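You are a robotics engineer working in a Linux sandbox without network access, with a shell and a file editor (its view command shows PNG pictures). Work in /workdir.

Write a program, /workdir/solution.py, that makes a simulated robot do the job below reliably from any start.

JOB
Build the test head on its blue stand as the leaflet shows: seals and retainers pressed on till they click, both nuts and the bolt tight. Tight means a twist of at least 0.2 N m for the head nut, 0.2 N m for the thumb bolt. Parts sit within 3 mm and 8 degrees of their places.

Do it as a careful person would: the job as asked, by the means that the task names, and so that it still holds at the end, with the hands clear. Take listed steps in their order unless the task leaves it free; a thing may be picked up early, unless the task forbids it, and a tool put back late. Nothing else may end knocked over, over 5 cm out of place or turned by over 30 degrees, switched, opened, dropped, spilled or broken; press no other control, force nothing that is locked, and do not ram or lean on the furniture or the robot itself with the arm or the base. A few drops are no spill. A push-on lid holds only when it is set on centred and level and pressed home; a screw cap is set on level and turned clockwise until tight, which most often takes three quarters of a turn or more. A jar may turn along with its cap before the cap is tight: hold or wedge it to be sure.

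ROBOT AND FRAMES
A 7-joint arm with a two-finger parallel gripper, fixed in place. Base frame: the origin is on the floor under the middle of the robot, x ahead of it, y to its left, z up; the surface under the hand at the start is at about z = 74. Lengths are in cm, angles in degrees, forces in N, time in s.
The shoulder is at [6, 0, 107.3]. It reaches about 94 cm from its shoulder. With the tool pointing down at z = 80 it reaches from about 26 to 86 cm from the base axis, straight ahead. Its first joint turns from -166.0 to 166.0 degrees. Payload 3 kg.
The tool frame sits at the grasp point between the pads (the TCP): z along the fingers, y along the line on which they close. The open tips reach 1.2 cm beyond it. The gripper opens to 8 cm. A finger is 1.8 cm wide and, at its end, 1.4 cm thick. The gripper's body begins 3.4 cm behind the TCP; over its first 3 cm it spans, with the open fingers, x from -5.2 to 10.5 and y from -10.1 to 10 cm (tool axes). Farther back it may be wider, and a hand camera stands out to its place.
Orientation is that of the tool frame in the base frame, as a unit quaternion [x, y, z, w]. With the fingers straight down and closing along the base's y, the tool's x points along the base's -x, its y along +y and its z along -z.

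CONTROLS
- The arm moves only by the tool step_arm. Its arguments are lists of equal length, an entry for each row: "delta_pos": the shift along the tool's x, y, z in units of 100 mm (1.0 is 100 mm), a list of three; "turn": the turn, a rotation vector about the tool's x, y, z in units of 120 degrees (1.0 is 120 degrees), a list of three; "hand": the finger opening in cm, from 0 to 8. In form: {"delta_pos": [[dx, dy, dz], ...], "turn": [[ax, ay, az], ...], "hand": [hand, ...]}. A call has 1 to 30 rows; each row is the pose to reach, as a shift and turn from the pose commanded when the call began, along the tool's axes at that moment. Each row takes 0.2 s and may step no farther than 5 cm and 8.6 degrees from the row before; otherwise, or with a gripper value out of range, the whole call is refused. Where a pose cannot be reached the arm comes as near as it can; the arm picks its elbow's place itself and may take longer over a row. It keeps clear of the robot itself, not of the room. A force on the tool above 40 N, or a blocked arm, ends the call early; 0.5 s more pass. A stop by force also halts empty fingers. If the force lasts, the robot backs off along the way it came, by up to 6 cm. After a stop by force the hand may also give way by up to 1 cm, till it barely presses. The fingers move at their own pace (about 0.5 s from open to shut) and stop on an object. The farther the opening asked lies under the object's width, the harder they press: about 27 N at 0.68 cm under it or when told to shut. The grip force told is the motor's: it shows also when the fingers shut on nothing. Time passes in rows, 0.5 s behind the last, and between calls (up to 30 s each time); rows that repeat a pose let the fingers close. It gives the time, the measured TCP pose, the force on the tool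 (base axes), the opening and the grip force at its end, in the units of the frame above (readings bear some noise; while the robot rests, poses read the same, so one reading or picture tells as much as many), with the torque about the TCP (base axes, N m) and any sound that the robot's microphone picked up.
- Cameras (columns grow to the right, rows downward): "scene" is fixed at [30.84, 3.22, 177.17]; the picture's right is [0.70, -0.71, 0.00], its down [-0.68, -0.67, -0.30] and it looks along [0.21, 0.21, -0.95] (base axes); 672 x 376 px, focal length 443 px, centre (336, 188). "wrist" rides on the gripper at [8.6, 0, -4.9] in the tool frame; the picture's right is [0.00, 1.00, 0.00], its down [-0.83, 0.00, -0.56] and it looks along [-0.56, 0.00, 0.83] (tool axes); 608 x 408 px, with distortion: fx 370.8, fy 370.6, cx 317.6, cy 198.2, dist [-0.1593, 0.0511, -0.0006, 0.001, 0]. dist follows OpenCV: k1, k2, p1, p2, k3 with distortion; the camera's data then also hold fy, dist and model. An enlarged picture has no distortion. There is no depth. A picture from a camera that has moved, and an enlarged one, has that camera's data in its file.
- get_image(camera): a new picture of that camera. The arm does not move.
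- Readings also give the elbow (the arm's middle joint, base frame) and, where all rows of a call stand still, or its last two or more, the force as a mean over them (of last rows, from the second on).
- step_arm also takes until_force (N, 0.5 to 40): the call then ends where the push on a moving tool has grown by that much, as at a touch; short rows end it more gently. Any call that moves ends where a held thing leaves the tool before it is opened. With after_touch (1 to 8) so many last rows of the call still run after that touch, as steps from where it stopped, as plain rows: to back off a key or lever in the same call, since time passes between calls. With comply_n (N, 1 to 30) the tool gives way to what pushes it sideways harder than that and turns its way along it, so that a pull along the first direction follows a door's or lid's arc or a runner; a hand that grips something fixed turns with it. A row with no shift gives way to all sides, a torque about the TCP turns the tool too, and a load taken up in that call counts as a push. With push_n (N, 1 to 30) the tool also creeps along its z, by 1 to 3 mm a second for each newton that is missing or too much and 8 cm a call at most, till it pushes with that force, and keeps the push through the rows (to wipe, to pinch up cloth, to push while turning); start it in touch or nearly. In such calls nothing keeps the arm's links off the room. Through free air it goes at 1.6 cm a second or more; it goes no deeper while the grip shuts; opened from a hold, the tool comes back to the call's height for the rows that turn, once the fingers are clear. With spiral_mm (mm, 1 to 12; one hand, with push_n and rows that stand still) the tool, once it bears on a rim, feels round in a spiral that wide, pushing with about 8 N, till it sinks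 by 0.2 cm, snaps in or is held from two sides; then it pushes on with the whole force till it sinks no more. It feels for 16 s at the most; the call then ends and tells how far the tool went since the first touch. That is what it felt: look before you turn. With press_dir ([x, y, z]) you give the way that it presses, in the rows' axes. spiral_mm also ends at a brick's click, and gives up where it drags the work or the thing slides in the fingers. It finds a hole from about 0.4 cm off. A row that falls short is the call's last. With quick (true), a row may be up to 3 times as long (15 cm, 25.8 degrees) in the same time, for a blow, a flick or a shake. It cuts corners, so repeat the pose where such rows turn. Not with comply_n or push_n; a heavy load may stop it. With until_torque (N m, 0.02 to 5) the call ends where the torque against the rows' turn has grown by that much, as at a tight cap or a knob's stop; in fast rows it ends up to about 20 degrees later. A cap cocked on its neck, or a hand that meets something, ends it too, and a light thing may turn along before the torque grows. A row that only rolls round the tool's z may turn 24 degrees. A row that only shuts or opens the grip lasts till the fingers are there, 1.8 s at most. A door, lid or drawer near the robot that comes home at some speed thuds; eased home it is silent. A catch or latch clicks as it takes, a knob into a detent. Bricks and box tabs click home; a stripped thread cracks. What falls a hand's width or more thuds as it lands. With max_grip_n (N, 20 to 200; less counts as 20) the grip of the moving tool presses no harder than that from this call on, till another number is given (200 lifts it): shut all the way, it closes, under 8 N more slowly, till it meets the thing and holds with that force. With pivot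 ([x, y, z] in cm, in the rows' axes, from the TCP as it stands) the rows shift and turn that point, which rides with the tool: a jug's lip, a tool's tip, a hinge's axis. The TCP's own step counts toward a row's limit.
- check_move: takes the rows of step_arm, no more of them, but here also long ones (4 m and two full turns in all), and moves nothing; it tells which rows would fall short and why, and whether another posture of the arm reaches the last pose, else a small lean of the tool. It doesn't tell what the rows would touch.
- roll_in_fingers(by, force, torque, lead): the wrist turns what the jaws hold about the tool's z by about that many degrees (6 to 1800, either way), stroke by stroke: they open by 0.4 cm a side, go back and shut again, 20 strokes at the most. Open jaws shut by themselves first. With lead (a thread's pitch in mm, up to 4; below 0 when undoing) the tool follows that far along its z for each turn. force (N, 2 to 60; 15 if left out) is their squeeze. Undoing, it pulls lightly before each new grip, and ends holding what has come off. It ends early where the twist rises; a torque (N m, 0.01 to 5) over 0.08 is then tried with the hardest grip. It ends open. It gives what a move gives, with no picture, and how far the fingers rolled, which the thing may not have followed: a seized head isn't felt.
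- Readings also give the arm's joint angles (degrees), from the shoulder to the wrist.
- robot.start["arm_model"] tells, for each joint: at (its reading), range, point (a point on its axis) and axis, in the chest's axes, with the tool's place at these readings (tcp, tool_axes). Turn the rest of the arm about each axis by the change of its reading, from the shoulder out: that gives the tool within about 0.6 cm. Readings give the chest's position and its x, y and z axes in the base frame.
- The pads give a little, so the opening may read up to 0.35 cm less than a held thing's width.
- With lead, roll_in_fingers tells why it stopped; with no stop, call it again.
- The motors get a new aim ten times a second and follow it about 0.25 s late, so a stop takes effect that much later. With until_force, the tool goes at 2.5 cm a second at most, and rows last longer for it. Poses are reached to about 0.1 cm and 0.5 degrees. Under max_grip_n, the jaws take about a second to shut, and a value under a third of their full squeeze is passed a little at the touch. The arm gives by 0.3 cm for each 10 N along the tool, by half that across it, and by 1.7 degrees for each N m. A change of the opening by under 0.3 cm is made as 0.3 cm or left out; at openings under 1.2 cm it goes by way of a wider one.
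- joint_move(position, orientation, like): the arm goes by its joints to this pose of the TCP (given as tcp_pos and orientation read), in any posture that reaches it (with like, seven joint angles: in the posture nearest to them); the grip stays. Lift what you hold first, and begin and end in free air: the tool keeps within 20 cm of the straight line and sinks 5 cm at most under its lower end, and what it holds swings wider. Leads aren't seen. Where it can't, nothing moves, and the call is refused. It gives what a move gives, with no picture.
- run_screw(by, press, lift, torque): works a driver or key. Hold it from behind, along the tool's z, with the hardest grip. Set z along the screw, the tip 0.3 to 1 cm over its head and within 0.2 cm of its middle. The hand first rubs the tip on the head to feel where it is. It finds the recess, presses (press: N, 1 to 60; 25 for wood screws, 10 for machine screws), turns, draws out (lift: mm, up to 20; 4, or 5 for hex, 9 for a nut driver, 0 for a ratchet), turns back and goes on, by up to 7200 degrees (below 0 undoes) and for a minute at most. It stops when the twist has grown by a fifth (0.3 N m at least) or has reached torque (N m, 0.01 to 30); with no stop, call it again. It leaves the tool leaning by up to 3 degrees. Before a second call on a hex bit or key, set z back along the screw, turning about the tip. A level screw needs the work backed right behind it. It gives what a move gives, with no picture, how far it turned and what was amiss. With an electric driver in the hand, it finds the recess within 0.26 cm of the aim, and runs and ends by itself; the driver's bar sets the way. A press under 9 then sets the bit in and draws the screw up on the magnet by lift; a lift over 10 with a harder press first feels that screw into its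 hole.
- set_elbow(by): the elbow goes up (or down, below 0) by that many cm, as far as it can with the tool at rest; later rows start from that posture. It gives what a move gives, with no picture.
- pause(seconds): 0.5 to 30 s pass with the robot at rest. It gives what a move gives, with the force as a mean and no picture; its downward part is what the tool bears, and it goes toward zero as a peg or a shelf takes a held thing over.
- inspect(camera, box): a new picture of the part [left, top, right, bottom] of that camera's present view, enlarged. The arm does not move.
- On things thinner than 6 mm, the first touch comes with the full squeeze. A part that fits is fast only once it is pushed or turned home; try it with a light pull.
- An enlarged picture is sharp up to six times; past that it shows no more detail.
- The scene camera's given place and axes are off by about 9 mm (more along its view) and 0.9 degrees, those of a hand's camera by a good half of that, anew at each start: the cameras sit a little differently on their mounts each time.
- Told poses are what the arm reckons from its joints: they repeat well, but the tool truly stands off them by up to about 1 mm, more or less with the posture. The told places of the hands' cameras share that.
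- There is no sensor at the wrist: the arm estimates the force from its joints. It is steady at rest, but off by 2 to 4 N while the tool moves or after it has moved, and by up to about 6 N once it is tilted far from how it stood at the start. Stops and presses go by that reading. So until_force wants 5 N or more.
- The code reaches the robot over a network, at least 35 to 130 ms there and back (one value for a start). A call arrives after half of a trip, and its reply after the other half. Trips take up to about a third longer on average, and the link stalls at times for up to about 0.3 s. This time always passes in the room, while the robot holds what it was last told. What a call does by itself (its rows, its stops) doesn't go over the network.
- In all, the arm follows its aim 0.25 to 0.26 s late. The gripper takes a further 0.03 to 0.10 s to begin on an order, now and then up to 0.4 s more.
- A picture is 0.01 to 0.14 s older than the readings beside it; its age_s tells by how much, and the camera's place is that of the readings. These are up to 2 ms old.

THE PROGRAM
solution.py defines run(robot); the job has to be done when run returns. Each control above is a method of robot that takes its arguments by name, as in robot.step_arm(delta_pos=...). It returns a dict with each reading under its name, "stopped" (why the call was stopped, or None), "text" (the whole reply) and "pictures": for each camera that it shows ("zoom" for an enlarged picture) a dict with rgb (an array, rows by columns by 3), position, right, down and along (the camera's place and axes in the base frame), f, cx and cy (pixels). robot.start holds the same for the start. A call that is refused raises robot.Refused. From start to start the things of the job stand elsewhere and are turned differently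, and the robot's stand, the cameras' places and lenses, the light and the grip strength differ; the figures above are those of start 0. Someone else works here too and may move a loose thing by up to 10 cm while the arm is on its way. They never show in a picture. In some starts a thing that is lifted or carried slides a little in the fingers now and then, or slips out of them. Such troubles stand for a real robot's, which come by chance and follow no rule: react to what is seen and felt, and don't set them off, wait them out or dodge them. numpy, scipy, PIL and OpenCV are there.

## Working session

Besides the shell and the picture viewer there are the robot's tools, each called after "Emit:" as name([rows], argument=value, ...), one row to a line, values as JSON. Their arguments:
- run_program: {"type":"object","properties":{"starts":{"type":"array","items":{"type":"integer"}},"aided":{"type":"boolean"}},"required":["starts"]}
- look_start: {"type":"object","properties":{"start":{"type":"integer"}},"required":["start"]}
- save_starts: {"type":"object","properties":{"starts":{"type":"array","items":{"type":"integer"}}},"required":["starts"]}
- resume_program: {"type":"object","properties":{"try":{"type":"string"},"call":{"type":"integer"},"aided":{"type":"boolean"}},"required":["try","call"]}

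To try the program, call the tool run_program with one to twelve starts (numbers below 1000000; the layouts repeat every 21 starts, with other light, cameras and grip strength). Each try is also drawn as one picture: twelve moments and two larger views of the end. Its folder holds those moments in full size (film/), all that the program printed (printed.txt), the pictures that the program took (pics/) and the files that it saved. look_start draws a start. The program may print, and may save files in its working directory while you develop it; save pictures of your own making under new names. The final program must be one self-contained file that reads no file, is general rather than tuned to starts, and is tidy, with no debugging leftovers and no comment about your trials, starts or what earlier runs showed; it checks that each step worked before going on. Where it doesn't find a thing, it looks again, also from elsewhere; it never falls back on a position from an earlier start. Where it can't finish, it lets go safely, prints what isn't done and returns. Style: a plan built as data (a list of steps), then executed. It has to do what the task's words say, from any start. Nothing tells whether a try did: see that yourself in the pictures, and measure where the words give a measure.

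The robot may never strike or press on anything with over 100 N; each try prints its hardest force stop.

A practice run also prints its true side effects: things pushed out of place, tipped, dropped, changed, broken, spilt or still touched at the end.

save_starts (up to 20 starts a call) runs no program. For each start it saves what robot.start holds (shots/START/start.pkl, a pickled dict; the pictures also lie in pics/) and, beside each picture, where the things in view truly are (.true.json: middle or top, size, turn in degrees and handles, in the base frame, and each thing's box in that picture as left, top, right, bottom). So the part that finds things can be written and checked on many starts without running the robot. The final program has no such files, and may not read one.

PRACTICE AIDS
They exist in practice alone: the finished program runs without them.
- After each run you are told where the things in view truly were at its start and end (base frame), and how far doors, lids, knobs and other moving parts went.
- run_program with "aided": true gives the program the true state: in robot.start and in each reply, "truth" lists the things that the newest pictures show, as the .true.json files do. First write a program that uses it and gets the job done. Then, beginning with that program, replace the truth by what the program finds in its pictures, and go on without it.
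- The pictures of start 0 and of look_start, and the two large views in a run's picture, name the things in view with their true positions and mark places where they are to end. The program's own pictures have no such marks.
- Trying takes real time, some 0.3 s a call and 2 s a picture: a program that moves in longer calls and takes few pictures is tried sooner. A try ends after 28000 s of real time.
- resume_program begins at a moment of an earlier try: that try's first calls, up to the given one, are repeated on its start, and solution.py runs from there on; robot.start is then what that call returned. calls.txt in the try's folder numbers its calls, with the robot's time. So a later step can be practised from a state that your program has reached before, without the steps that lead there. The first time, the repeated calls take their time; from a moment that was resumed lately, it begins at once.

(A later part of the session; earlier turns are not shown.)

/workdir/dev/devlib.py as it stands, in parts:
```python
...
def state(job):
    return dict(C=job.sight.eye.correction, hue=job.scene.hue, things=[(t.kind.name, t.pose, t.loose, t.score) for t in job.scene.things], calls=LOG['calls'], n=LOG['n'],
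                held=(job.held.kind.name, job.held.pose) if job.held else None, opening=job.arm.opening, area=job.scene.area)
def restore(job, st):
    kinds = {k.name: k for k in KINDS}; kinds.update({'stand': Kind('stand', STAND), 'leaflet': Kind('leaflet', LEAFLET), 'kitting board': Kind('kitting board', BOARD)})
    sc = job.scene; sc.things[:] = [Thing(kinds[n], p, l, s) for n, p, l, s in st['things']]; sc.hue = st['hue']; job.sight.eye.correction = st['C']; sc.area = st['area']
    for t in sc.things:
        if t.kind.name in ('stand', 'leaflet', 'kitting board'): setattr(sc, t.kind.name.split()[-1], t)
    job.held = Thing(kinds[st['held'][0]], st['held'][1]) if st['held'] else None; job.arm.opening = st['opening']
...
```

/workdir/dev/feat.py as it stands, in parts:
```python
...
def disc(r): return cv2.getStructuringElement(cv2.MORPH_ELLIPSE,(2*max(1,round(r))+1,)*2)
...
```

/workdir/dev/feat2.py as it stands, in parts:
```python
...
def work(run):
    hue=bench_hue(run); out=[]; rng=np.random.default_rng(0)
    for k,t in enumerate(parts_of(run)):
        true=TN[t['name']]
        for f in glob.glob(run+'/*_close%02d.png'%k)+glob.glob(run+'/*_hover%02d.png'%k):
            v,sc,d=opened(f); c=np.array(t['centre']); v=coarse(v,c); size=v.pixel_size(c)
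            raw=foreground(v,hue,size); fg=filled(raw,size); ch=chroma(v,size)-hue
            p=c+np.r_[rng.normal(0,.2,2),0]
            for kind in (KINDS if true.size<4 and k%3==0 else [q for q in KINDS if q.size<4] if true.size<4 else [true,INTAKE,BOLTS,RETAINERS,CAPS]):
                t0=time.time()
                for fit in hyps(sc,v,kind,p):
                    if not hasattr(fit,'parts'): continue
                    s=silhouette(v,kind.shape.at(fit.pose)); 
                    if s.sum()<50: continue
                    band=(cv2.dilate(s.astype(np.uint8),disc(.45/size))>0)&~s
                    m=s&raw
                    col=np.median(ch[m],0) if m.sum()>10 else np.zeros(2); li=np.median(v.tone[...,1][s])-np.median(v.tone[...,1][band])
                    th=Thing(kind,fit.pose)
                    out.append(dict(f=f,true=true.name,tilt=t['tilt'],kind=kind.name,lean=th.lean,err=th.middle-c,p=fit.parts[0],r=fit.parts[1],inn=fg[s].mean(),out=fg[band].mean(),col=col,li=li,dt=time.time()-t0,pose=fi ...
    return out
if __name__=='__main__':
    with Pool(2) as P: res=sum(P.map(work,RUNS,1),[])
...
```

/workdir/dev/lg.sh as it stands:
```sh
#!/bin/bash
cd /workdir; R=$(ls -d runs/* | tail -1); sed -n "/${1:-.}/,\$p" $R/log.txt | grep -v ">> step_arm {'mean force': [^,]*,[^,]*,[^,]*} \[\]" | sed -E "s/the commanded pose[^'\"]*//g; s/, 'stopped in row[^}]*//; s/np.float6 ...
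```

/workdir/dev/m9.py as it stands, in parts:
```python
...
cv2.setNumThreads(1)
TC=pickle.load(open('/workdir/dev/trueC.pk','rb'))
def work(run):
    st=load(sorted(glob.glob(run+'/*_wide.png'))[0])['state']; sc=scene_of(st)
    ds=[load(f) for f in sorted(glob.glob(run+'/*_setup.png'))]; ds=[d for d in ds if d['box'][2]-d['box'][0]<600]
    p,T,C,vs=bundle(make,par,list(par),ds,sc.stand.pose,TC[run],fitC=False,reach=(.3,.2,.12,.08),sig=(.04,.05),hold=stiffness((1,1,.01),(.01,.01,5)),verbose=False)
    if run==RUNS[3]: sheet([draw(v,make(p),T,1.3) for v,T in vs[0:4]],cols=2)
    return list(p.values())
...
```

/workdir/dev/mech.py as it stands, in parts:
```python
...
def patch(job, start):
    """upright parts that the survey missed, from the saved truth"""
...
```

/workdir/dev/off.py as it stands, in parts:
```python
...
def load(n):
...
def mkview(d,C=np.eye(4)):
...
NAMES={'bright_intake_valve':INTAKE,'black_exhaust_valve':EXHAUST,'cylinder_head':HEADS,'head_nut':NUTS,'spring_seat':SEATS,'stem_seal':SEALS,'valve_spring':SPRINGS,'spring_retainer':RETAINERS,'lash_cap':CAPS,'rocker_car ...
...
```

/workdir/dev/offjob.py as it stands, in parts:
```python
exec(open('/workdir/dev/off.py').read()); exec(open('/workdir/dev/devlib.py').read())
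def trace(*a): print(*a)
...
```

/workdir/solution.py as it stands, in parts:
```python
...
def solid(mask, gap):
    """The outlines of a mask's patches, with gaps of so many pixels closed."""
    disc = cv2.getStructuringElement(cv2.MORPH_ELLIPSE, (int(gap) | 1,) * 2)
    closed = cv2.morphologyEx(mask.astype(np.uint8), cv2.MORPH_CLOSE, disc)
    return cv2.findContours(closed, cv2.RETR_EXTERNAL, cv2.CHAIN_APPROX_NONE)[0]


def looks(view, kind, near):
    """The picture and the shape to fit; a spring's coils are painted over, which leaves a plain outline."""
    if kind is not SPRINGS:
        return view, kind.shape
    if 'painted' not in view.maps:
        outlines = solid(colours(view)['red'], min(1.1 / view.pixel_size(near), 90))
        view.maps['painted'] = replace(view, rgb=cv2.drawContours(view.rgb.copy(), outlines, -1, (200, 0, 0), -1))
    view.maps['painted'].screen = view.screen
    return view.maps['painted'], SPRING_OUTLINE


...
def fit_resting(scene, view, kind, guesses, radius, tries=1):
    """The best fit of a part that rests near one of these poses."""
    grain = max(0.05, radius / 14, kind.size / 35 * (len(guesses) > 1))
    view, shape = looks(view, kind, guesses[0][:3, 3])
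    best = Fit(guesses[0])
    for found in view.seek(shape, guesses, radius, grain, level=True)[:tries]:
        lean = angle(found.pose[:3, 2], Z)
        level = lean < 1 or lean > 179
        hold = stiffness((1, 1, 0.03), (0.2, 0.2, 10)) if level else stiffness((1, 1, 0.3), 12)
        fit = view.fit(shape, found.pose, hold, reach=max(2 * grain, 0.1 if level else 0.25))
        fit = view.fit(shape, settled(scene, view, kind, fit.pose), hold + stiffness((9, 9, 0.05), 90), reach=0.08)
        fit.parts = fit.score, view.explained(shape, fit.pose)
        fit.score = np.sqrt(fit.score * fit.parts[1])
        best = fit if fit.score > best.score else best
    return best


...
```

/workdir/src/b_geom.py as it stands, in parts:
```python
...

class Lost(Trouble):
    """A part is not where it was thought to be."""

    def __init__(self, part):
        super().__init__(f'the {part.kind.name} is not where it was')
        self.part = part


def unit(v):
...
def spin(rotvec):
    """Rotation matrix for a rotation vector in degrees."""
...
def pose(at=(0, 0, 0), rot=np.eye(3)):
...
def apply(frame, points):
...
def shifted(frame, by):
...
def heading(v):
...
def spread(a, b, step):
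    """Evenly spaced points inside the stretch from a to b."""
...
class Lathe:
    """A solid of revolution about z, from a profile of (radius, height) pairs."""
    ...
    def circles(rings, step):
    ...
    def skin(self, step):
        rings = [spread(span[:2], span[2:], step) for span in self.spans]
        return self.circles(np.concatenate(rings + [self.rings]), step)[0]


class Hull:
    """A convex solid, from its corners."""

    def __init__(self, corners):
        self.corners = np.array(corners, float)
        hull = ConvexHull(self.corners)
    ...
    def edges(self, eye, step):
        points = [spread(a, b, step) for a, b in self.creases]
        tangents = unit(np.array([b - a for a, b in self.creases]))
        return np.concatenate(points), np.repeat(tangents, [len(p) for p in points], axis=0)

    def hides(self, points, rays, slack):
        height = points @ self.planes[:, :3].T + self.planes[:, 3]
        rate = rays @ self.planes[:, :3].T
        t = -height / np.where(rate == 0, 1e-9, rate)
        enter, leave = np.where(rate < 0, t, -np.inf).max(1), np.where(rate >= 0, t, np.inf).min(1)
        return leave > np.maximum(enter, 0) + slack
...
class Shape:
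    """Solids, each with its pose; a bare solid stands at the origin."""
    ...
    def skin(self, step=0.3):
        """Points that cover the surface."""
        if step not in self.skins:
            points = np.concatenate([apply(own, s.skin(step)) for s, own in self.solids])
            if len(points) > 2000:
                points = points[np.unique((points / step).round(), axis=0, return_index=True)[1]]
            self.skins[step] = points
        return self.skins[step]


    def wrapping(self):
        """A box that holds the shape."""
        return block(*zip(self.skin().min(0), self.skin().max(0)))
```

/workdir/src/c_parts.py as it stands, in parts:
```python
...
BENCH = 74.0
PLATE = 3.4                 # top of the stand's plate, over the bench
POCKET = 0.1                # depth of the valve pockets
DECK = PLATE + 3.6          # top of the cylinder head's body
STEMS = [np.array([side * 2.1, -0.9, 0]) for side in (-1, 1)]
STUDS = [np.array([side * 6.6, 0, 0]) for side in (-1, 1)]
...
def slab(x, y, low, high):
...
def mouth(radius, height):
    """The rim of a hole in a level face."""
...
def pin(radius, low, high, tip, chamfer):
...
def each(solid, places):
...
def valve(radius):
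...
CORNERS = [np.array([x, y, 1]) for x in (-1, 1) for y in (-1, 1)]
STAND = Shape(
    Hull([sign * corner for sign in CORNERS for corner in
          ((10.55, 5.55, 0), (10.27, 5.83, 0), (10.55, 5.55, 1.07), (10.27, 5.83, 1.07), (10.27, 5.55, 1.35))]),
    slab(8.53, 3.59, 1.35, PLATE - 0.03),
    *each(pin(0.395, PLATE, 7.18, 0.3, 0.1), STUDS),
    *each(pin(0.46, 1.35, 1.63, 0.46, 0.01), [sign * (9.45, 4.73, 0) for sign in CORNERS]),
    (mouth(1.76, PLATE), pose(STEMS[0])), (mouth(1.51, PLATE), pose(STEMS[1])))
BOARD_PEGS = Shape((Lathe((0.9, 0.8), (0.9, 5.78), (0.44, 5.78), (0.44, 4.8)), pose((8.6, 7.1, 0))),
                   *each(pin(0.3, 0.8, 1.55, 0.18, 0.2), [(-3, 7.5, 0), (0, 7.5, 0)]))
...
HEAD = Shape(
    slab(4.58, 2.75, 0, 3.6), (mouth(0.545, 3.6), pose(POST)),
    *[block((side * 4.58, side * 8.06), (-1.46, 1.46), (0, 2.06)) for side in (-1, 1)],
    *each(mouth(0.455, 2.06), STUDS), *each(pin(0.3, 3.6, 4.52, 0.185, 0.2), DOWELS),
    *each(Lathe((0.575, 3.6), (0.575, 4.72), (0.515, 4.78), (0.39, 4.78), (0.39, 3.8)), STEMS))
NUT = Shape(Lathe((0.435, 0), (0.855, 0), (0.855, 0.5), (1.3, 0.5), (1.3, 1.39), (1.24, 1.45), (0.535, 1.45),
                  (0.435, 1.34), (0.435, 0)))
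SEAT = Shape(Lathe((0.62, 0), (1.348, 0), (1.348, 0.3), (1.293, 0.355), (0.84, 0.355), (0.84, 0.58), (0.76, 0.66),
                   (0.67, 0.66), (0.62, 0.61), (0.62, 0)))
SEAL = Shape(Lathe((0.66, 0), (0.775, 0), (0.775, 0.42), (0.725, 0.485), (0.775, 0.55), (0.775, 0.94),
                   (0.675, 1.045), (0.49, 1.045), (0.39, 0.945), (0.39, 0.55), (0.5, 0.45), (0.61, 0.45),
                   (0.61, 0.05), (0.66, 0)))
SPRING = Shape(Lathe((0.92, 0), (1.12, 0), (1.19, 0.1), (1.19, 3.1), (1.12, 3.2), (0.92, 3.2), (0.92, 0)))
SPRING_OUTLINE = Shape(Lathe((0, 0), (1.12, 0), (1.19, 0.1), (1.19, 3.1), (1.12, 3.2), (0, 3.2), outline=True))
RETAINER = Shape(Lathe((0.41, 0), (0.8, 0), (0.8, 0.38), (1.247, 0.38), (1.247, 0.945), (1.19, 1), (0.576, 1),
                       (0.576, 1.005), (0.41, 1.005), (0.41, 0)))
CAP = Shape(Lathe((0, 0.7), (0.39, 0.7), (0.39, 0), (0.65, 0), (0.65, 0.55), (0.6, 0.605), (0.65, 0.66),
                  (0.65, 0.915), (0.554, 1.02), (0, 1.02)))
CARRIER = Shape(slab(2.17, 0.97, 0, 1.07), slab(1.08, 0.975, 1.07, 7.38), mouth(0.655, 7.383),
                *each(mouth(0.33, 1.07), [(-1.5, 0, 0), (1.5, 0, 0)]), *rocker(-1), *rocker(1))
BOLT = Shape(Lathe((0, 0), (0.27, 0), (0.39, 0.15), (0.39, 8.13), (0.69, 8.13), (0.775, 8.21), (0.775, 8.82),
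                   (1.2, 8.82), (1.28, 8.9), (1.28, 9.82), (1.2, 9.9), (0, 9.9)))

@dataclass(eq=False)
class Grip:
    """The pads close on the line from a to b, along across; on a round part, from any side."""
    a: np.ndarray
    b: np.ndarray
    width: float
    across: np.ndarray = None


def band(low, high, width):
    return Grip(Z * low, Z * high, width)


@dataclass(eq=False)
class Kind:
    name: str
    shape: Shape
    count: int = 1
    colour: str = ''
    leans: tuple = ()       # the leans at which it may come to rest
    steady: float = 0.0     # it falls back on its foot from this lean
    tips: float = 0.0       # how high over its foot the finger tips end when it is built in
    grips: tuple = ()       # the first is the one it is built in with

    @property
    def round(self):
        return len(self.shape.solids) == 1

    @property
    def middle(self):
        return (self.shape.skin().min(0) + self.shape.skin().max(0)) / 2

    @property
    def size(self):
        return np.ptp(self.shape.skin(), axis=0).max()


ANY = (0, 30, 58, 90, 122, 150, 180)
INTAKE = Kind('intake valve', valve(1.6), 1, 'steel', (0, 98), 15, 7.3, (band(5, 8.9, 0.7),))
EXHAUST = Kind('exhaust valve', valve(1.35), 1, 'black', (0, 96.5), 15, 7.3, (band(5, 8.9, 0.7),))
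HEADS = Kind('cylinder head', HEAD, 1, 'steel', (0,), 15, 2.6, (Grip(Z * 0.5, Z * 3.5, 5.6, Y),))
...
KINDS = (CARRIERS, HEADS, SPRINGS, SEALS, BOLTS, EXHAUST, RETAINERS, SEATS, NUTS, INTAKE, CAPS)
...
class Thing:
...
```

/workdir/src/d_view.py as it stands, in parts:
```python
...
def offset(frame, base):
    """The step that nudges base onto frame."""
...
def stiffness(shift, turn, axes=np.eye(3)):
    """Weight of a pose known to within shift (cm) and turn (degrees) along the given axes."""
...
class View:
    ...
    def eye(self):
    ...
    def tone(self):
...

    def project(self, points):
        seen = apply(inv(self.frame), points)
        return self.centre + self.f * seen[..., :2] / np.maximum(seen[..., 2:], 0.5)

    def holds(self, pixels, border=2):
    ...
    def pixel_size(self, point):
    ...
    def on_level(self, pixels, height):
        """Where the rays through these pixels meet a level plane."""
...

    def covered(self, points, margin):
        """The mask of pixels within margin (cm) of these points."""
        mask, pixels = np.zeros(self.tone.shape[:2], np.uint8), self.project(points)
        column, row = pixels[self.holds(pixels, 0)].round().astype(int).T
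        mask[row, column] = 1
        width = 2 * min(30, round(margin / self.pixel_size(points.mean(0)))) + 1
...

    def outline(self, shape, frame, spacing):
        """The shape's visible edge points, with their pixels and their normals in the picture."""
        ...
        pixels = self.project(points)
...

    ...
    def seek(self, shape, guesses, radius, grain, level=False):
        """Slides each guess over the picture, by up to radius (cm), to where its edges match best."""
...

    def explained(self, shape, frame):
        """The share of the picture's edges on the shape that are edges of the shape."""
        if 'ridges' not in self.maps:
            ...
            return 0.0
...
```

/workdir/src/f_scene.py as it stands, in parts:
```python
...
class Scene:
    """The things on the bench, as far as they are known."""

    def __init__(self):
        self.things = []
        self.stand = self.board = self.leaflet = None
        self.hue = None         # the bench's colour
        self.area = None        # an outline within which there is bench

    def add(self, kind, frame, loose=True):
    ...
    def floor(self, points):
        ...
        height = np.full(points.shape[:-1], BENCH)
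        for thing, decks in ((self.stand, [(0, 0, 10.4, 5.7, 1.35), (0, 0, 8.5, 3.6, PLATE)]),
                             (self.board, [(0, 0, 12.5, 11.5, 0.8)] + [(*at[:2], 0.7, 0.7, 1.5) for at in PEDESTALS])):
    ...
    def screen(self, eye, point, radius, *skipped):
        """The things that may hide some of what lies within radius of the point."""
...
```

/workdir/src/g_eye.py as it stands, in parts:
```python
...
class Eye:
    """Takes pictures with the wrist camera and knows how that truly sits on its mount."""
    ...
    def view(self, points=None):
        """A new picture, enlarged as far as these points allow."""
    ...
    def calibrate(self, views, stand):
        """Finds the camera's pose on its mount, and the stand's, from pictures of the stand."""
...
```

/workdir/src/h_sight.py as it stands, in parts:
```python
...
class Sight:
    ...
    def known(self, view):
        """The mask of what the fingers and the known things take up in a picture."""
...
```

```bash
cd /workdir; cp -r src dev/src_old; python3 - <<'E'
import re
p='src/c_parts.py'; s=open(p).read()
s=s.replace("PLATE = 3.4 ","PLATE = 3.6 ").replace("POCKET = 0.1 ","POCKET = 0.3 ")
s=s.replace("DECK = PLATE + 3.6          # top of the cylinder head's body\n","")
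a=s.index("STAND = Shape("); b=s.index("BOARD_PEGS")
s=s[:a]+'''STAND = Shape(
    Hull([sign * corner for sign in CORNERS for corner in
          ((10.47, 5.5, 0.26), (10.19, 5.78, 0.26), (10.47, 5.5, 1.315), (10.19, 5.78, 1.315), (10.19, 5.5, 1.595))]),
    slab(8.44, 3.56, 1.595, PLATE - 0.025),
    *each(pin(0.395, PLATE, 7.38, 0.3, 0.1), STUDS),
    *each(pin(0.46, 1.595, 1.75, 0.46, 0.01), [sign * (9.36, 4.68, 0) for sign in CORNERS]),
    (mouth(1.74, PLATE), pose(STEMS[0])), (mouth(1.49, PLATE), pose(STEMS[1])))
'''+s[b:]
s=s.replace("""CAP = Shape(Lathe((0, 0.7), (0.39, 0.7), (0.39, 0), (0.65, 0), (0.65, 0.55), (0.6, 0.605), (0.65, 0.66),
                  (0.65, 0.915), (0.554, 1.02), (0, 1.02)))""","""CAP = Shape(Lathe((0, 0.6), (0.39, 0.6), (0.39, 0.1), (0.495, 0), (0.62, 0), (0.65, 0.03), (0.65, 0.55), (0.6, 0.605),
                  (0.65, 0.66), (0.65, 0.915), (0.554, 1.02), (0, 1.02)))""")
a=s.index("@dataclass(eq=False)\nclass Grip"); b=s.index("@dataclass(eq=False)\nclass Thing")
s=s[:a]+'''@dataclass(eq=False)
class Grip:
    """The pads close on the line from a to b, along across; on a round part, from any side."""
    a: np.ndarray
    b: np.ndarray
    width: float
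    across: np.ndarray = None


def band(low, high, width, across=None):
    return Grip(Z * low, Z * high, width, across)


def faces(height):
    """A grip on the two ends of a round part."""
    return Grip(Z * height / 2, Z * height / 2, height, Z)


@dataclass(eq=False)
class Kind:
    name: str
    shape: Shape
    count: int = 1
    colour: str = ''
    leans: tuple = ()       # the leans at which it may come to rest
    steady: float = 0.0     # it falls back on its foot from this lean
    tips: float = 0.0       # how high over its foot the finger tips end when it is built in
    grips: tuple = ()       # the first is the one it is built in with
    core: float = None      # how high over its foot it looks thickest, if not in the middle

    @property
    def round(self):
        return len(self.shape.solids) == 1

    @cached_property
    def middle(self):
        return (self.shape.skin().min(0) + self.shape.skin().max(0)) / 2

    @cached_property
    def size(self):
        return np.ptp(self.shape.skin(), axis=0).max()

    @property
    def thickest(self):
        return self.middle if self.core is None else Z * self.core


ANY = (0, 22, 45, 65, 90, 120, 152, 180)
INTAKE = Kind('intake valve', valve(1.6), 1, 'steel', (0, 92, 98), 22, 7.3, (band(3, 8.9, 0.7),), 0.3)
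EXHAUST = Kind('exhaust valve', valve(1.35), 1, 'black', (0, 91, 97), 20, 7.3, (band(3, 8.9, 0.7),), 0.3)
HEADS = Kind('cylinder head', HEAD, 1, 'steel', (0,), 15, 2.8, (band(0.5, 3.55, 5.6, Y),))
NUTS = Kind('head nut', NUT, 2, 'brass', ANY, 30, 0.7, (band(0.5, 1.4, 2.62), faces(1.45)))
SEATS = Kind('spring seat', SEAT, 2, 'brass', ANY, 70, 0.0, (band(0, 0.33, 2.7),))
SEALS = Kind('stem seal', SEAL, 2, 'green', ANY, 35, 0.45, (band(0, 0.95, 1.55), faces(1.045)))
SPRINGS = Kind('valve spring', SPRING, 2, 'red', (0, 25, 70, 90), 22, 1.7, (band(0.2, 3.0, 2.38), faces(3.2)))
RETAINERS = Kind('spring retainer', RETAINER, 2, 'black', ANY, 30, 0.42, (band(0.38, 0.96, 2.5),))
CAPS = Kind('lash cap', CAP, 2, 'steel', ANY, 32, 0.3, (band(0, 0.92, 1.3), faces(1.02)))
CARRIERS = Kind('rocker carrier', CARRIER, 1, 'orange', (0, 72, 98), 9, 5.8,
                (band(1.5, 7.3, 1.95, Y), band(1.5, 5.2, 2.16, X), band(6.0, 6.8, 6.2, X)))
BOLTS = Kind('thumb bolt', BOLT, 1, 'black', (84, 90, 180), 0, 8.9, (band(8.85, 9.87, 2.6), band(1, 8, 0.78)), 9.3)


'''+s[b:]
open(p,'w').write(s)

p='src/b_geom.py'; s=open(p).read()
s=s.replace('''class Lost(Trouble):
    """A part is not where it was thought to be."""

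    def __init__(self, part):
        super().__init__(f'the {part.kind.name} is not where it was')
        self.part = part
''','''class Slip(Trouble):
    """What the fingers held is no longer between them as it was."""
''')
s=s.replace('''        return self.circles(np.concatenate(rings + [self.rings]), step)[0]
''','''        return self.circles(np.concatenate(rings + [self.rings]), step)[0]

    def pieces(self):
        """Sets of points whose convex hulls cover the solid."""
        turn = np.arange(24) * np.pi / 12
        circle = np.c_[np.cos(turn), np.sin(turn), 0 * turn]
        return [np.r_[circle * r0 + Z * z0, circle * r1 + Z * z1] for r0, z0, r1, z1 in self.spans]
''')
s=s.replace('''        return np.concatenate(points)


def block''','''        return np.concatenate(points)

    def pieces(self):
        return [self.corners]


def block''')
s=s.replace('''        return self.skins[step]


    def wrapping''','''        return self.skins[step]

    def pieces(self):
        return [apply(own, piece) for solid, own in self.solids for piece in solid.pieces()]

    def wrapping''')
open(p,'w').write(s)

p='src/d_view.py'; s=open(p).read()
s=s.replace('''@dataclass
class Fit:''','''def disc(radius):
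    return cv2.getStructuringElement(cv2.MORPH_ELLIPSE, (2 * int(np.clip(round(radius), 1, 40)) + 1,) * 2)


def grown(mask, radius):
    return cv2.dilate(mask.astype(np.uint8), disc(radius)) > 0


@dataclass
class Fit:''')
s=s.replace('''    def project(self, points):''','''    def hues(self, blur):
        """Two numbers for the colour of each pixel, whatever its brightness."""
        return -np.diff(np.log(cv2.GaussianBlur(self.rgb.astype(np.float32), (0, 0), max(1.0, blur)) + 4), axis=2)

    def coarse(self, point, size=0.019):
        """The picture shrunk, if need be, so that a pixel spans this size (cm) at the point."""
        share = self.pixel_size(point) / size
        if share > 0.9:
            return self
        rgb = cv2.resize(self.rgb, None, fx=share, fy=share, interpolation=cv2.INTER_AREA)
        return replace(self, rgb=rgb, f=self.f * share, centre=(self.centre + 0.5) * share - 0.5)

    def project(self, points):''')
a=s.index("    def covered("); b=s.index("    def outline(")
s=s[:a]+'''    def ground(self, height):
        """Where the ray through each pixel meets a level plane."""
        return self.on_level(np.stack(np.indices(self.size[::-1])[::-1], -1), height)

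    def silhouette(self, shape):
        mask = np.zeros(self.size[::-1], np.uint8)
        for piece in shape.pieces():
            if ((piece - self.eye) @ self.frame[:3, 2]).max() > 0.5:
                corners = (self.project(piece) * 8).round().clip(-1e5, 1e5).astype(np.int32)
                cv2.fillConvexPoly(mask, cv2.convexHull(corners), 1, shift=3)
        return mask > 0

'''+s[b:]
a=s.index("\n    def explained(")
s=s[:a]+'''    def explained(self, shape, frame, inside):
        """The share of the picture's edges within a mask that are edges of the shape."""
        if 'ridges' not in self.maps:
            gx, gy = (cv2.Sobel(self.tone, -1, dx, 1 - dx, scale=1 / 8) for dx in (1, 0))
            thin = cv2.Canny((gx * 2000).astype(np.int16), (gy * 2000).astype(np.int16), 20, 30, L2gradient=True)
            square = (gx ** 2 + gy ** 2).sum(2)
            self.maps['ridges'] = (thin > 0) * square / (square + 0.04 ** 2)
        drawn = np.zeros_like(inside)
        column, row = self.outline(shape, frame, 2)[1].round().astype(int).T
        drawn[row, column] = True
        ridges = self.maps['ridges'] * inside
        return ridges[grown(drawn, 2)].sum() / (ridges.sum() + 1)
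'''
open(p,'w').write(s)

p='src/f_scene.py'; s=open(p).read()
s=s.replace('''        self.hue = None         # the bench's colour
        self.area = None        # an outline within which there is bench
''','''        self.hues = []          # the colours of the bench and of the board
        self.bare = np.zeros((2 * self.HALF,) * 2, bool)    # the square centimetres where bench has been seen
''').replace('''as far as they are known."""
''','''as far as they are known."""
    HALF = 120
''')
s=s.replace('''[(0, 0, 10.4, 5.7, 1.35), (0, 0, 8.5, 3.6, PLATE)]),''','''[(0, 0, 10.4, 5.7, 1.6), (0, 0, 8.5, 3.6, PLATE)]),''')
open(p,'w').write(s)
E
cat > src/h_parts_finding.py <<'E'


# ---------------------------------------------------------------- telling parts in pictures

GREY = np.array([-0.06, -0.18])     # the hue of grey things, from that of the bench
TINTS = {'red': (-15, 25), 'orange': (25, 60), 'brass': (60, 108), 'green': (115, 175)}
SEARCHES = (('orange', 2, [CARRIERS]), ('grey', 25, [HEADS]), ('red', 1.2, [SPRINGS]), ('green', 0.4, [SEALS]),
            ('brass', 0.9, [SEATS, NUTS]), ('grey', 0.35, [RETAINERS, CAPS, EXHAUST, INTAKE, BOLTS, SEATS]))


def outlines(mask, gap):
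    """The outlines of a mask's patches, with gaps of so many pixels closed."""
    closed = cv2.morphologyEx(mask.astype(np.uint8), cv2.MORPH_CLOSE, disc(gap / 2))
    return cv2.findContours(closed, cv2.RETR_EXTERNAL, cv2.CHAIN_APPROX_NONE)[0]


def layers(scene, view, near):
    """What each pixel shows: a mask for each colour, for bench and for parts, and how light it is."""
    if 'layers' not in view.maps:
        size = view.pixel_size(near)
        hue, light = view.hues(0.04 / size), view.tone[..., 1]
        bench, board = (norm(hue - own, axis=2) < 0.08 for own in scene.hues)
        plain, width = (bench | board).astype(np.float32), (int(5 / size) | 1,) * 2
        usual = (cv2.blur(light * plain, width) + 1e-3 * np.median(light)) / (cv2.blur(plain, width) + 1e-3)
        odd = (plain == 0) | (light > usual + 0.3) | (light < usual - 0.75)
        odd = cv2.morphologyEx(odd.astype(np.uint8), cv2.MORPH_OPEN, disc(0.1 / size))
        tint = hue - scene.hues[0] - GREY
        way, strong = np.degrees(np.arctan2(tint[..., 1], tint[..., 0])), norm(tint, axis=2) > 0.42
        found = {name: strong & (way > low) & (way <= high) for name, (low, high) in TINTS.items()}
        found['coloured'] = np.any(list(found.values()), axis=0)
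        found['grey'] = (odd > 0) & ~grown(found['coloured'], 0.05 / size)
        found['part'] = cv2.drawContours(np.zeros_like(odd), outlines(odd, 0.25 / size), -1, 1, -1) > 0
        view.maps['layers'] = dict(found, bench=bench & (odd == 0), light=light - usual)
    return view.maps['layers']


def looks(scene, view, kind, near):
    """The picture and the shape to fit; a spring's coils are painted over, which leaves a plain outline."""
    if kind is not SPRINGS:
        return view, kind.shape
    if 'painted' not in view.maps:
        springs = outlines(layers(scene, view, near)['red'], 1.1 / view.pixel_size(near))
        view.maps['painted'] = replace(view, rgb=cv2.drawContours(view.rgb.copy(), springs, -1, (200, 0, 0), -1))
    view.maps['painted'].screen = view.screen
    return view.maps['painted'], SPRING_OUTLINE


def patches(view, mask, area):
    """The thickest point, over the bench, of each patch of at least this area (cm2); the thickest first."""
    found = []
    for outline in outlines(cv2.morphologyEx(mask.astype(np.uint8), cv2.MORPH_OPEN, np.ones((2, 2))), 3):
        if cv2.contourArea(outline) < 12:
            continue
        depth = cv2.distanceTransform(cv2.drawContours(np.zeros(mask.shape, np.uint8), [outline], -1, 1, -1),
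                                      cv2.DIST_L2, 3)
        pixel = np.argwhere(depth > 0.85 * depth.max())[:, ::-1]
        pixel = pixel[norm(pixel - pixel.mean(0), axis=1).argmin()]
        point = view.on_level(pixel, BENCH + 1)
        size = view.pixel_size(point)
        if (depth > 0).sum() * size ** 2 > area and depth.max() * size > 0.27 and view.holds(pixel, 2 * depth.max()):
            found.append((depth.max(), point))
    return [point for _, point in sorted(found, key=lambda patch: -patch[0])]


def rests(kind, lean):
    """The turns in which a part of this kind may lie at this lean."""
    count = 1 if kind.round and lean % 180 == 0 else int(np.clip(kind.size * 6, 12, 60))
    sides = (0,) if kind.round or not lean else (0, 180, 90, 270) if lean < 90 else (180,)
    return [spin(Z * yaw) @ spin(X * lean) @ spin(Z * side) for yaw in np.arange(count) * 360 / count for side in sides]


def settled(scene, view, kind, frame):
    """The poses, along the line of sight from this one, in which the part rests on what is under it."""
    skin = apply(frame, kind.shape.skin())
    skin = skin[np.argsort(skin[:, 2])[(np.linspace(0, 0.99, 250) ** 2 * len(skin)).astype(int)]]
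    way = unit(skin.mean(0) - view.eye)
    moves = np.outer(np.arange(-1.0, 1.0, 0.02), way / -way[2])
    points = skin + moves[:, None]
    gaps = np.sort(points[..., 2] - scene.floor(points), axis=1)
    touching = [np.flatnonzero((gaps[:-1, k] >= 0) & (gaps[1:, k] < 0)) for k in (0, 12)]
    found = [shifted(frame, moves[i]) for i in touching[0]]
    for height in np.unique(scene.floor(skin)):
        drop = skin[:, 2].min() - height
        if abs(drop) < 1 and all(abs(frame[2, 3] - drop - other[2, 3]) > 0.15 for other in found):
            found.append(shifted(frame, way / -way[2] * drop))
    return found or [frame]


def likeness(scene, view, kind, fit):
    """How well a picture bears out a fit, by edges, by the patch that it fills and by colour; 0 to 1."""
    at = fit.pose[:3, 3]
    seen, size = layers(scene, view, at), view.pixel_size(at)
    if view.maps.get('screened', (None,))[0] is not view.screen:
        view.maps['screened'] = view.screen, grown(view.silhouette(view.screen), 0.15 / size)
    whole, clear = view.silhouette(kind.shape.at(fit.pose)), ~view.maps['screened'][1]
    inside = whole & clear if (whole & clear).sum() > 0.3 * whole.sum() else whole
    if inside.sum() < 50:
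        return 0.0
    beside = grown(whole, 0.45 / size) & ~whole & clear
    painted, shape = looks(scene, view, kind, at)
    explained = painted.explained(shape, fit.pose, grown(whole, 0.1 / size) & (inside | beside))
    light = np.median(seen['light'][inside])
    if kind.colour in TINTS:
        colour = min(1, 0.45 + 2.5 * seen[kind.colour][inside].mean() + 0.4 * (kind.colour == 'brass' and light > 0.2))
    else:
        colour = min(1, 1.35 - seen['coloured'][inside].mean())
        colour *= np.clip(0.7 - light if kind.colour == 'black' else 1.65 + light, 0.6, 1)
    alone = 1 - seen['part'][beside].sum() / (beside.sum() + 0.3 * whole.sum())
    return np.sqrt(fit.score * explained * alone) * seen['part'][inside].mean() ** 0.25 * colour


def fit_resting(scene, view, kind, guesses, radius, tries=1):
    """The best fit of a part that rests near one of these poses."""
    grain = max(0.05, radius / 14, kind.size / 40 * (len(guesses) > 1))
    painted, shape = looks(scene, view, kind, guesses[0][:3, 3])
    best = Fit(guesses[0])
    for found in painted.seek(shape, guesses, radius, grain, level=True)[:tries]:
        level = abs(found.pose[2, 2]) > 0.9998
        hold = stiffness((1, 1, 0.03), (0.2, 0.2, 10)) if level else stiffness((1, 1, 0.3), 12)
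        rough = painted.fit(shape, found.pose, hold, reach=max(2 * grain, 0.1 if level else 0.25))
        for start in settled(scene, view, kind, rough.pose):
            fit = painted.fit(shape, start, hold + stiffness((9, 9, 0.05), 90), reach=0.08)
            fit.score = likeness(scene, view, kind, fit) * (1 if level or kind.size > 4 else 0.93)
            best = fit if fit.score > best.score else best
    return best


def identify(scene, view, kind, point):
    """The best fit of a part of this kind, in any way it may lie, whose thickest place is seen at the point."""
    radius = 0.25 + 0.5 * min(kind.size, 6) if kind.core is None else 1.3
    pixel, best = view.project(point), Fit(pose(point))
    for floor in np.unique(scene.floor(point + spread(-np.ones(3), np.ones(3), 1.2) * (1, 1, 0))):
        for lean in kind.leans:
            guesses = []
            for turn in rests(kind, lean):
                height = -((kind.shape.skin() - kind.thickest) @ turn[2]).min()
                guesses.append(pose(view.on_level(pixel, floor + height) - turn @ kind.thickest, turn))
            fit = fit_resting(scene, view, kind, guesses, radius, 1 + (len(guesses) > 1))
            best = fit if fit.score > best.score else best
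    return best
E
cat > dev/data.py <<'E'
exec(open('/workdir/dev/off.py').read()); exec(open('/workdir/dev/devlib.py').read())
from multiprocessing import Pool
cv2.setNumThreads(1)
def trace(*a): pass
TN={k.replace('_',' '):v for k,v in NAMES.items()}
RUNS=sorted(glob.glob('/workdir/runs/029_*')+glob.glob('/workdir/runs/030_*'))
TC=pickle.load(open('/workdir/dev/trueC.pk','rb'))
def parts_of(run):
    ps=json.load(open(run+'/parts.json')); ps.sort(key=lambda t: heading(t['centre'])); return ps
def scene_of(st):
    class J: pass
    j=J(); j.scene=Scene(); j.sight=J(); j.sight.eye=J(); j.arm=J(); restore(j,st); return j.scene
HUES={}
def hues_of(run):
    if run not in HUES:
        st=load(sorted(glob.glob(run+'/*_wide.png'))[0])['state']; sc=scene_of(st); fs=sorted(glob.glob(run+'/*_setup.png'))
        wide=[f for f in fs if (lambda d:d['box'][2]-d['box'][0]>600)(load(f))]
        i=[k for k,f in enumerate(fs) if f not in wide][0]
        v=mkview(load(fs[i-1]),st['C']); h=v.hues(1); near=(norm(v.ground(BENCH)-sc.stand.pose[:3,3],axis=2)<20)&(h.sum(2)>0)
        a=np.median(h[near],0)
        v=mkview(load(fs[-1]),st['C']); b=np.median(v.hues(1)[v.silhouette(sc.board.shape)],0)
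        HUES[run]=[a,b]
    return HUES[run]
def opened(f):
    d=load(f); st=d['state']; sc=scene_of(st)
    if 'hues' not in st: sc.hues=hues_of(os.path.dirname(f))
    return mkview(d,st['C']), sc, d
def centre_crop(v,c,r,size=150):
    p=v.project(np.array(c)); s=r/v.pixel_size(np.array(c)); k=size/2/s
    return cv2.warpAffine(cv2.GaussianBlur(v.rgb,(0,0),max(.1,.35/k)),np.array([[k,0,size/2-k*p[0]],[0,k,size/2-k*p[1]]]),(size,size))
E
python3 - <<'E'
p='/workdir/dev/devlib.py'; s=open(p).read()
s=s.replace("hue=job.scene.hue,","hues=job.scene.hues, bare=np.packbits(job.scene.bare),").replace(", area=job.scene.area)",", built={k: job.scene.things.index(t) for k, t in getattr(job, 'built', {}).items() if t in job.scene.things}, done=list(getattr(job, 'done', [])))")
s=s.replace("kinds = {k.name: k for k in KINDS}","kinds = {k.name: k for k in globals().values() if isinstance(k, Kind)}")
s=s.replace("sc.hue = st['hue']; ","sc.hues = st.get('hues'); ").replace("; sc.area = st['area']","\n    if 'bare' in st: sc.bare = np.unpackbits(st['bare']).reshape(sc.bare.shape) > 0; job.built = {k: sc.things[i] for k, i in st['built'].items()}; job.done = st['done']")
open(p,'w').write(s)
E
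cat > dev/t1.py <<'E'
exec(open('/workdir/dev/data.py').read())
for run in RUNS: h=hues_of(run); print(run[-2:],h[0],h[1]-h[0],end=' | ')
def work(run):
    st=load(sorted(glob.glob(run+'/*_wide.png'))[0])['state']; sc=scene_of(st)
    ds=[load(f) for f in sorted(glob.glob(run+'/*_setup.png'))]; ds=[d for d in ds if d['box'][2]-d['box'][0]<600]
    e=Eye.__new__(Eye); e.correction=np.eye(4); e.calibrate([mkview(d) for d in ds],sc.stand)
    o=offset(e.correction,TC[run]); return np.r_[o[:3],np.degrees(o[3:])]
with Pool(2) as P: out=np.array(P.map(work,RUNS,1))
print(); print(out.mean(0),out.std(0))
E
OMP_NUM_THREADS=1 python3 dev/t1.py
```

```text
21 [0.05 0.17] [-0.26 -0.34] | 22 [0.07 0.19] [-0.26 -0.34] | 23 [0.07 0.18] [-0.26 -0.34] | 24 [0.02 0.13] [-0.28 -0.36] | 25 [0.11 0.18] [-0.25 -0.33] | 26 [0.08 0.2 ] [-0.26 -0.35] | 27 [0.06 0.18] [-0.26 -0.34] | 28 [0.11 0.2 ] [-0.26 -0.34] | 31 [0.1  0.23] [-0.27 -0.35] | 33 [0.05 0.15] [-0.26 -0.34] | 34 [0.04 0.15] [-0.27 -0.34] | 35 [0.03 0.16] [-0.26 -0.34] | 36 [0.04 0.13] [-0.27 -0.35] | 37 [-0.03  0.12] [-0.28 -0.36] | 38 [0.07 0.16] [-0.26 -0.34] | 40 [0.05 0.2 ] [-0.26 -0.33] | 
[-0.02  0.02  0.01  0.   -0.02  0.1 ] [0.04 0.03 0.02 0.07 0.07 0.11]
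```

```bash
cd /workdir; cat > dev/t2.py <<'E'
# identification on close and hover pictures, starting from the patches
exec(open('/workdir/dev/data.py').read())
def work(run):
    out=[]
    ps=parts_of(run)
    for k,t in enumerate(ps):
        true=TN[t['name']]
        for f in glob.glob(run+'/*_close%02d.png'%k)+glob.glob(run+'/*_hover%02d.png'%k):
            v,sc,d=opened(f); c=np.array(t['centre']); v=v.coarse(c)
            v.screen=v.hand+sc.screen(v.eye,c,3)
            L=layers(sc,v,c); res=[]; t0=time.time()
            unknown=~grown(v.silhouette(v.hand+sc.stand.shape+BOARD_PEGS.at(sc.board.pose)),.2/v.pixel_size(c))
            for colour,area,kinds in SEARCHES:
                if true not in kinds and not (colour=='grey' and area<2 and true.size<4): continue
                pts=[p for p in patches(v,unknown&L[colour],area) if norm(v.project(p)-v.project(c))*v.pixel_size(c)<true.size*.6+.3]
                for p in pts[:2]:
                    for kind in kinds:
                        fit=identify(sc,v,kind,p); th=Thing(kind,fit.pose); res.append((fit.score,kind.name,th.lean,th.middle-c,colour,fit.pose))
                if res and max(r[0] for r in res)>.5: break
            res.sort(key=lambda r:-r[0]); out.append(dict(f=f,true=true.name,tilt=t['tilt'],res=res,dt=time.time()-t0,c=c))
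    return out
if __name__=='__main__':
    with Pool(2) as P: res=sum(P.map(work,RUNS[int(sys.argv[1]):int(sys.argv[2])],1),[])
    pickle.dump(res,open('/tmp/t2.pk','wb'))
E
cat > dev/t2b.py <<'E'
import pickle,numpy as np,collections
np.set_printoptions(precision=2,suppress=True)
res=pickle.load(open('/tmp/t2.pk','rb')); by=collections.defaultdict(list)
for r in res:
    b=r['res'][0] if r['res'] else None
    tl=r['tilt']; ok=b and b[1]==r['true'] and (abs(b[2]-tl)<15 or r['true']=='valve spring' and abs(180-b[2]-tl)<15 or r['true']=='thumb bolt') and np.linalg.norm(b[3])<(.4 if tl in(0,180) else .7)+(r['true']=='rocker carrier')*.5
    if ok: by[r['true']].append((b[0],max([x[0] for x in r['res'] if x[1]!=r['true']],default=0),r['dt'],np.linalg.norm(b[3])))
    else: print(r['f'][-26:-4].replace('start','').replace('_',' '),r['true'],tl,[(round(x[0],2),x[1].split()[-1],int(x[2]),x[3].round(1).tolist()) for x in r['res'][:2]])
for k,v in by.items():
    v=np.array(v); print(k,len(v),'score',np.percentile(v[:,0],[0,10,50]),'other',np.percentile(v[:,1],[50,100]),'dt',v[:,2].mean().round(1),'err',np.percentile(v[:,3],[50,95]))
E
time OMP_NUM_THREADS=1 python3 dev/t2.py 0 8 && python3 dev/t2b.py
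```

```text
multiprocessing.pool.RemoteTraceback: 
"""
Traceback (most recent call last):
  File "/workdir/dev/t2.py", line 15, in work
    pts=[p for p in patches(v,unknown&L[colour],area) if norm(v.project(p)-v.project(c))*v.pixel_size(c)<true.size*.6+.3]
                                      ~^^^^^^^^
KeyError: 'black'
"""

The above exception was the direct cause of the following exception:

Traceback (most recent call last):
  File "/workdir/dev/t2.py", line 23, in <module>
    with Pool(2) as P: res=sum(P.map(work,RUNS[int(sys.argv[1]):int(sys.argv[2])],1),[])
                               ~~~~~^^^^^^^^^^^^^^^^^^^^^^^^^^^^^^^^^^^^^^^^^^^^^^^^
KeyError: 'black'

real	0m19.241s
user	0m30.995s
sys	0m0.238s
```

```bash
cd /workdir; for r in 015 017 019 021 022 023 024 025 026 027; do f=$(ls runs/${r}_*/log.txt 2>/dev/null); [ -n "$f" ] && grep -h -E "down|touch|push|stands|gripped|snap" $f | sed -E "s/np.float64\(([^)]*)\)/\1/g; s/the commanded pose[^'\"]*//g; s/^\[[0-9]+ [0-9]+ [0-9a-z]*\]/$r/" | cut -c1-130; done | grep -v "^024" | head -90; grep -n -B1 -A22 "^def run" runs/027_start9/solution.py | cut -c1-260
```

```text
015 gripped 0.62 42.8 [0.6 0.5 1.5]
015 down [-0.05 -0.   -0.15] [-0.5  1.1  3.3]
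015 stands 0.70 [ 0.05 -0.01 -0.11] lean 0.1 [('bright intake valve', [77.3, 86.3], 0)]
015 gripped 0.59 43.1 [0.9 0.3 0.4]
015 down [-0.04 -0.05 -0.13] [0.3 1.3 1.2]
015 stands 0.75 [ 0.04  0.   -0.16] lean 0.2 [('black exhaust valve', [77.3, 86.3], 0)]
015 gripped 5.58 41.6 [1.4 0.5 0.7]
015 down [-0.07  0.04  4.98] [-0.9  1.1 -2.5]
015 down [ 0.01 -0.04  1.19] [-0.4  0.7 -2.9]
015 stands 0.67 [0.12 0.03 0.15] lean 0.6 [('cylinder head', [77.6, 82.3], 0)]
017 gripped 2.51 38.8 [ 1.1 -0.1  1. ]
017 down [-0.07 -0.04  0.78] [0.2 0.  0.8] [0.1  0.19 0.12]
019 down [-0.11 -0.07  0.78] [-0.3  0.1  1.1] [0.08 0.04 0.24]
022 gripped 2.57 38.6 [1.2 0.3 1.6]
023 gripped 2.57 38.3 [ 1.2 -0.1  1.4]
023 down [-0.02  0.01  0.83] [ 1.4 -0.1  0.7]
023 stands 0.75 [0.04 0.04 0.04] lean 0.2 [('spring seat', [81.2, 81.9], 0), ('spring seat', [75.5, 76.2], 0)]
023 gripped 2.57 36.1 [0.3 0.6 1.4]
023 down [-0.03  0.02  0.81] [-0.5  1.1  1.3]
023 stands 0.76 [0.02 0.03 0.04] lean 0.2 [('spring seat', [81.2, 81.9], 0), ('spring seat', [81.2, 81.9], 0)]
023 gripped 1.46 40.3 [-0.9  0.5  0.6]
023    >> step_arm {'stopped': "stopped in row 21: the force on the tool changed by as much as was asked; 's line, as far along as
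023 down [-0.08  0.02  0.06] [ 0.5  6.7 -4.2]
023 touch 9.07 [-0.1  0.3  1.2]
023 push 10 9.06 [-1.1 -3.2 10.2] 0.93
023 push 18 9.05 [-2.1 -6.1 17.3] 0.93
023 push 28 9.05 [-3.4 -7.4 27.8] 0.96
023 stands 0.64 [0.01 0.03 0.11] lean 0.1 [('stem seal', [81.9, 83.0], 0)]
025 gripped 1.43 38.3 [-1.1  0.4 -0.3]
025 down [-0.03 -0.03  0.17] [0.1 0.8 1.1]
025 touch 9.19 [0.5 0.8 0.7]
025 push 10 9.16 [-0.8 -2.7  9.6] 0.84
025    >> step_arm {'heard': 'snap'} []
025 push 18 9.06 [-1.9 -5.8 18.6] 0.84
025 push 28 9.05 [-2.9 -8.7 27.7] 0.84
025 stands 0.65 [-0.02 -0.02  0.11] lean 0.1 [('stem seal', [81.9, 83.0], 0)]
025 gripped 2.36 43.2 [1.2 1.1 0.4]
025 down [0.01 0.06 0.18] [-0.1  0.3  1.9]
025 stands 0.58 [0.1  0.03 0.13] lean 0.1 [('valve spring', [81.6, 84.8], 0), ('valve spring', [74.0, 77.2], 0)]
025 gripped 2.26 39.7 [ 0.   0.7 -0.1]
025 down [ 0.   -0.    0.16] [0.7 0.6 1.9]
025 stands 0.44 [ 0.24 -0.22  0.3 ] lean 3.6 [('valve spring', [81.6, 84.8], 0), ('valve spring', [81.6, 84.8], 0)]
025 gripped 2.39 38.8 [0.6 1.2 1.1]
025 down [-0.02  0.05  0.24] [0.  1.  1.6]
025 touch 11.69 [0.7 0.1 0.4]
025 push 10 11.66 [ 0.9 -0.6 10.2] 0.96
025 push 18 11.66 [ 0.6 -1.5 18.2] 0.96
025    >> step_arm {'heard': 'snap'} []
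025 push 28 11.54 [-1.7 -4.2 27.3] 0.99
025 stands 0.75 [0.04 0.07 0.16] lean 0.1 [('spring retainer', [84.4, 85.5], 0)]
025 gripped 2.29 35.5 [-1.2  1.8  1.9]
025 down [-0.01  0.07  0.22] [0.3 1.1 2.9]
025 touch 11.69 [-0.3  0.5  1.3]
025 push 10 11.66 [-1.1  0.1  9.8] 0.99
025    >> step_arm {'heard': 'snap'} []
025 push 18 11.56 [-2.4 -1.8 16.7] 1.02
025 push 28 11.55 [-4.2 -5.1 27.9] 1.02
025 stands 0.77 [0.04 0.01 0.17] lean 0.3 [('spring retainer', [84.4, 85.5], 0), ('spring retainer', [84.4, 85.5], 0)]
025 gripped 1.21 34.7 [0.4 1.5 0.6]
025 down [-0.02  0.05  0.17] [0.  1.4 0.9]
025 stands 0.78 [0.07 0.08 0.19] lean 0.3 [('lash cap', [74.0, 75.0], 0), ('lash cap', [85.7, 86.7], 0)]
025 gripped 1.15 31.7 [0.9 0.8 0. ]
025 down [0.04 0.07 0.54] [0.  1.3 0.9]
025 stands 0.23 [0.06 0.25 0.2 ] lean 2.4 [('lash cap', [85.5, 87.0], 15), ('lash cap', [85.7, 86.7], 0)]
025 gripped 1.98 40.7 [-0.2  0.7  0.7]
025 down [0.   0.01 0.63] [-0.2  0.9 -1.5]
025 stands 0.32 [-0.09 -0.06  0.68] lean 0.5 [('rocker carrier', [81.2, 88.6], 0)]
026 gripped 2.45 [1.9 2.6 3.9]
027 gripped 2.45 [2.3 2.8 4.3]
027 down [-0.13  0.   -0.04] [-0.9  0.  -1.6]
1404-def rolled(a, z=0): return pose(Z * z, spin(Z * a))
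1405:def run(robot):
1406-    job = begin(robot, '025_start9/carrier.pk'); arm, scene, sight = job.arm, job.scene, job.sight
1407-    head = scene.of(HEADS)[0]; car = scene.of(CARRIERS)[0]; car.pose = head.pose @ pose(POST + Z * 3.6); bolt = scene.of(BOLTS)[0]; LOG['tag'] = 'bolt'
1408-    def grasp():
1409-        ax = bolt.pose[:3, 2]; R = upright(heading(ax), 42); knob = apply(bolt.pose, Z * 9.3)
1410-        return pose(knob - R @ (0, 0, .6), R)
1411-    for attempt in range(5):
1412-        try:
1413-            t = grasp(); trace(arm.chain.solve([t]), Obstacles(scene, bolt).clearance(BODY + fingers(3.6), t), t[:3, 2], bolt.pose[:3, 2])
1414-            job.mover.go(t @ pose(-Z * 5), opening=3.6); sight.measure(bolt, 1.2); t = grasp(); sight.eye.view()
1415-            arm.follow([t @ pose(-Z * 1.5)], 2); arm.follow([t], .5, until_force=8); r = arm.grip(0); trace('gripped', arm.gap, arm.force)
1416-            lay = bolt.pose; scene.things.remove(bolt); bolt.pose = inv(arm.tool) @ bolt.pose; job.held = bolt
1417-            arm.follow([shifted(arm.tool, Z * 1), shifted(arm.tool, Z * 4)], 1)
1418-            v = sight.eye.view(); sight.measure_held(bolt, v)
1419-            local = pose(Z * 0)
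1420-            job.carry(car.pose @ local, 8.6, 0)
1421-            break
1422-        except Trouble as e:
1423-            trace('LOST', e, arm.tool[:3, 3]); job.held = None; bolt.pose = lay; scene.things.append(bolt)
1424-            v = sight.look_at(bolt.middle, 30); v.screen = v.hand; bolt.pose = identify(scene, v, BOLTS, apply(lay, Z * 6)).pose
1425-    target = look_both(job, car) @ local
1426-    arm.follow([job.over(shifted(target, Z * 7.8))], 1); sight.eye.view()
1427-    r = arm.follow([job.over(shifted(target, -Z * 1))], .3, until_force=7); trace('down', rel(job, target), arm.force); sight.eye.view()
```

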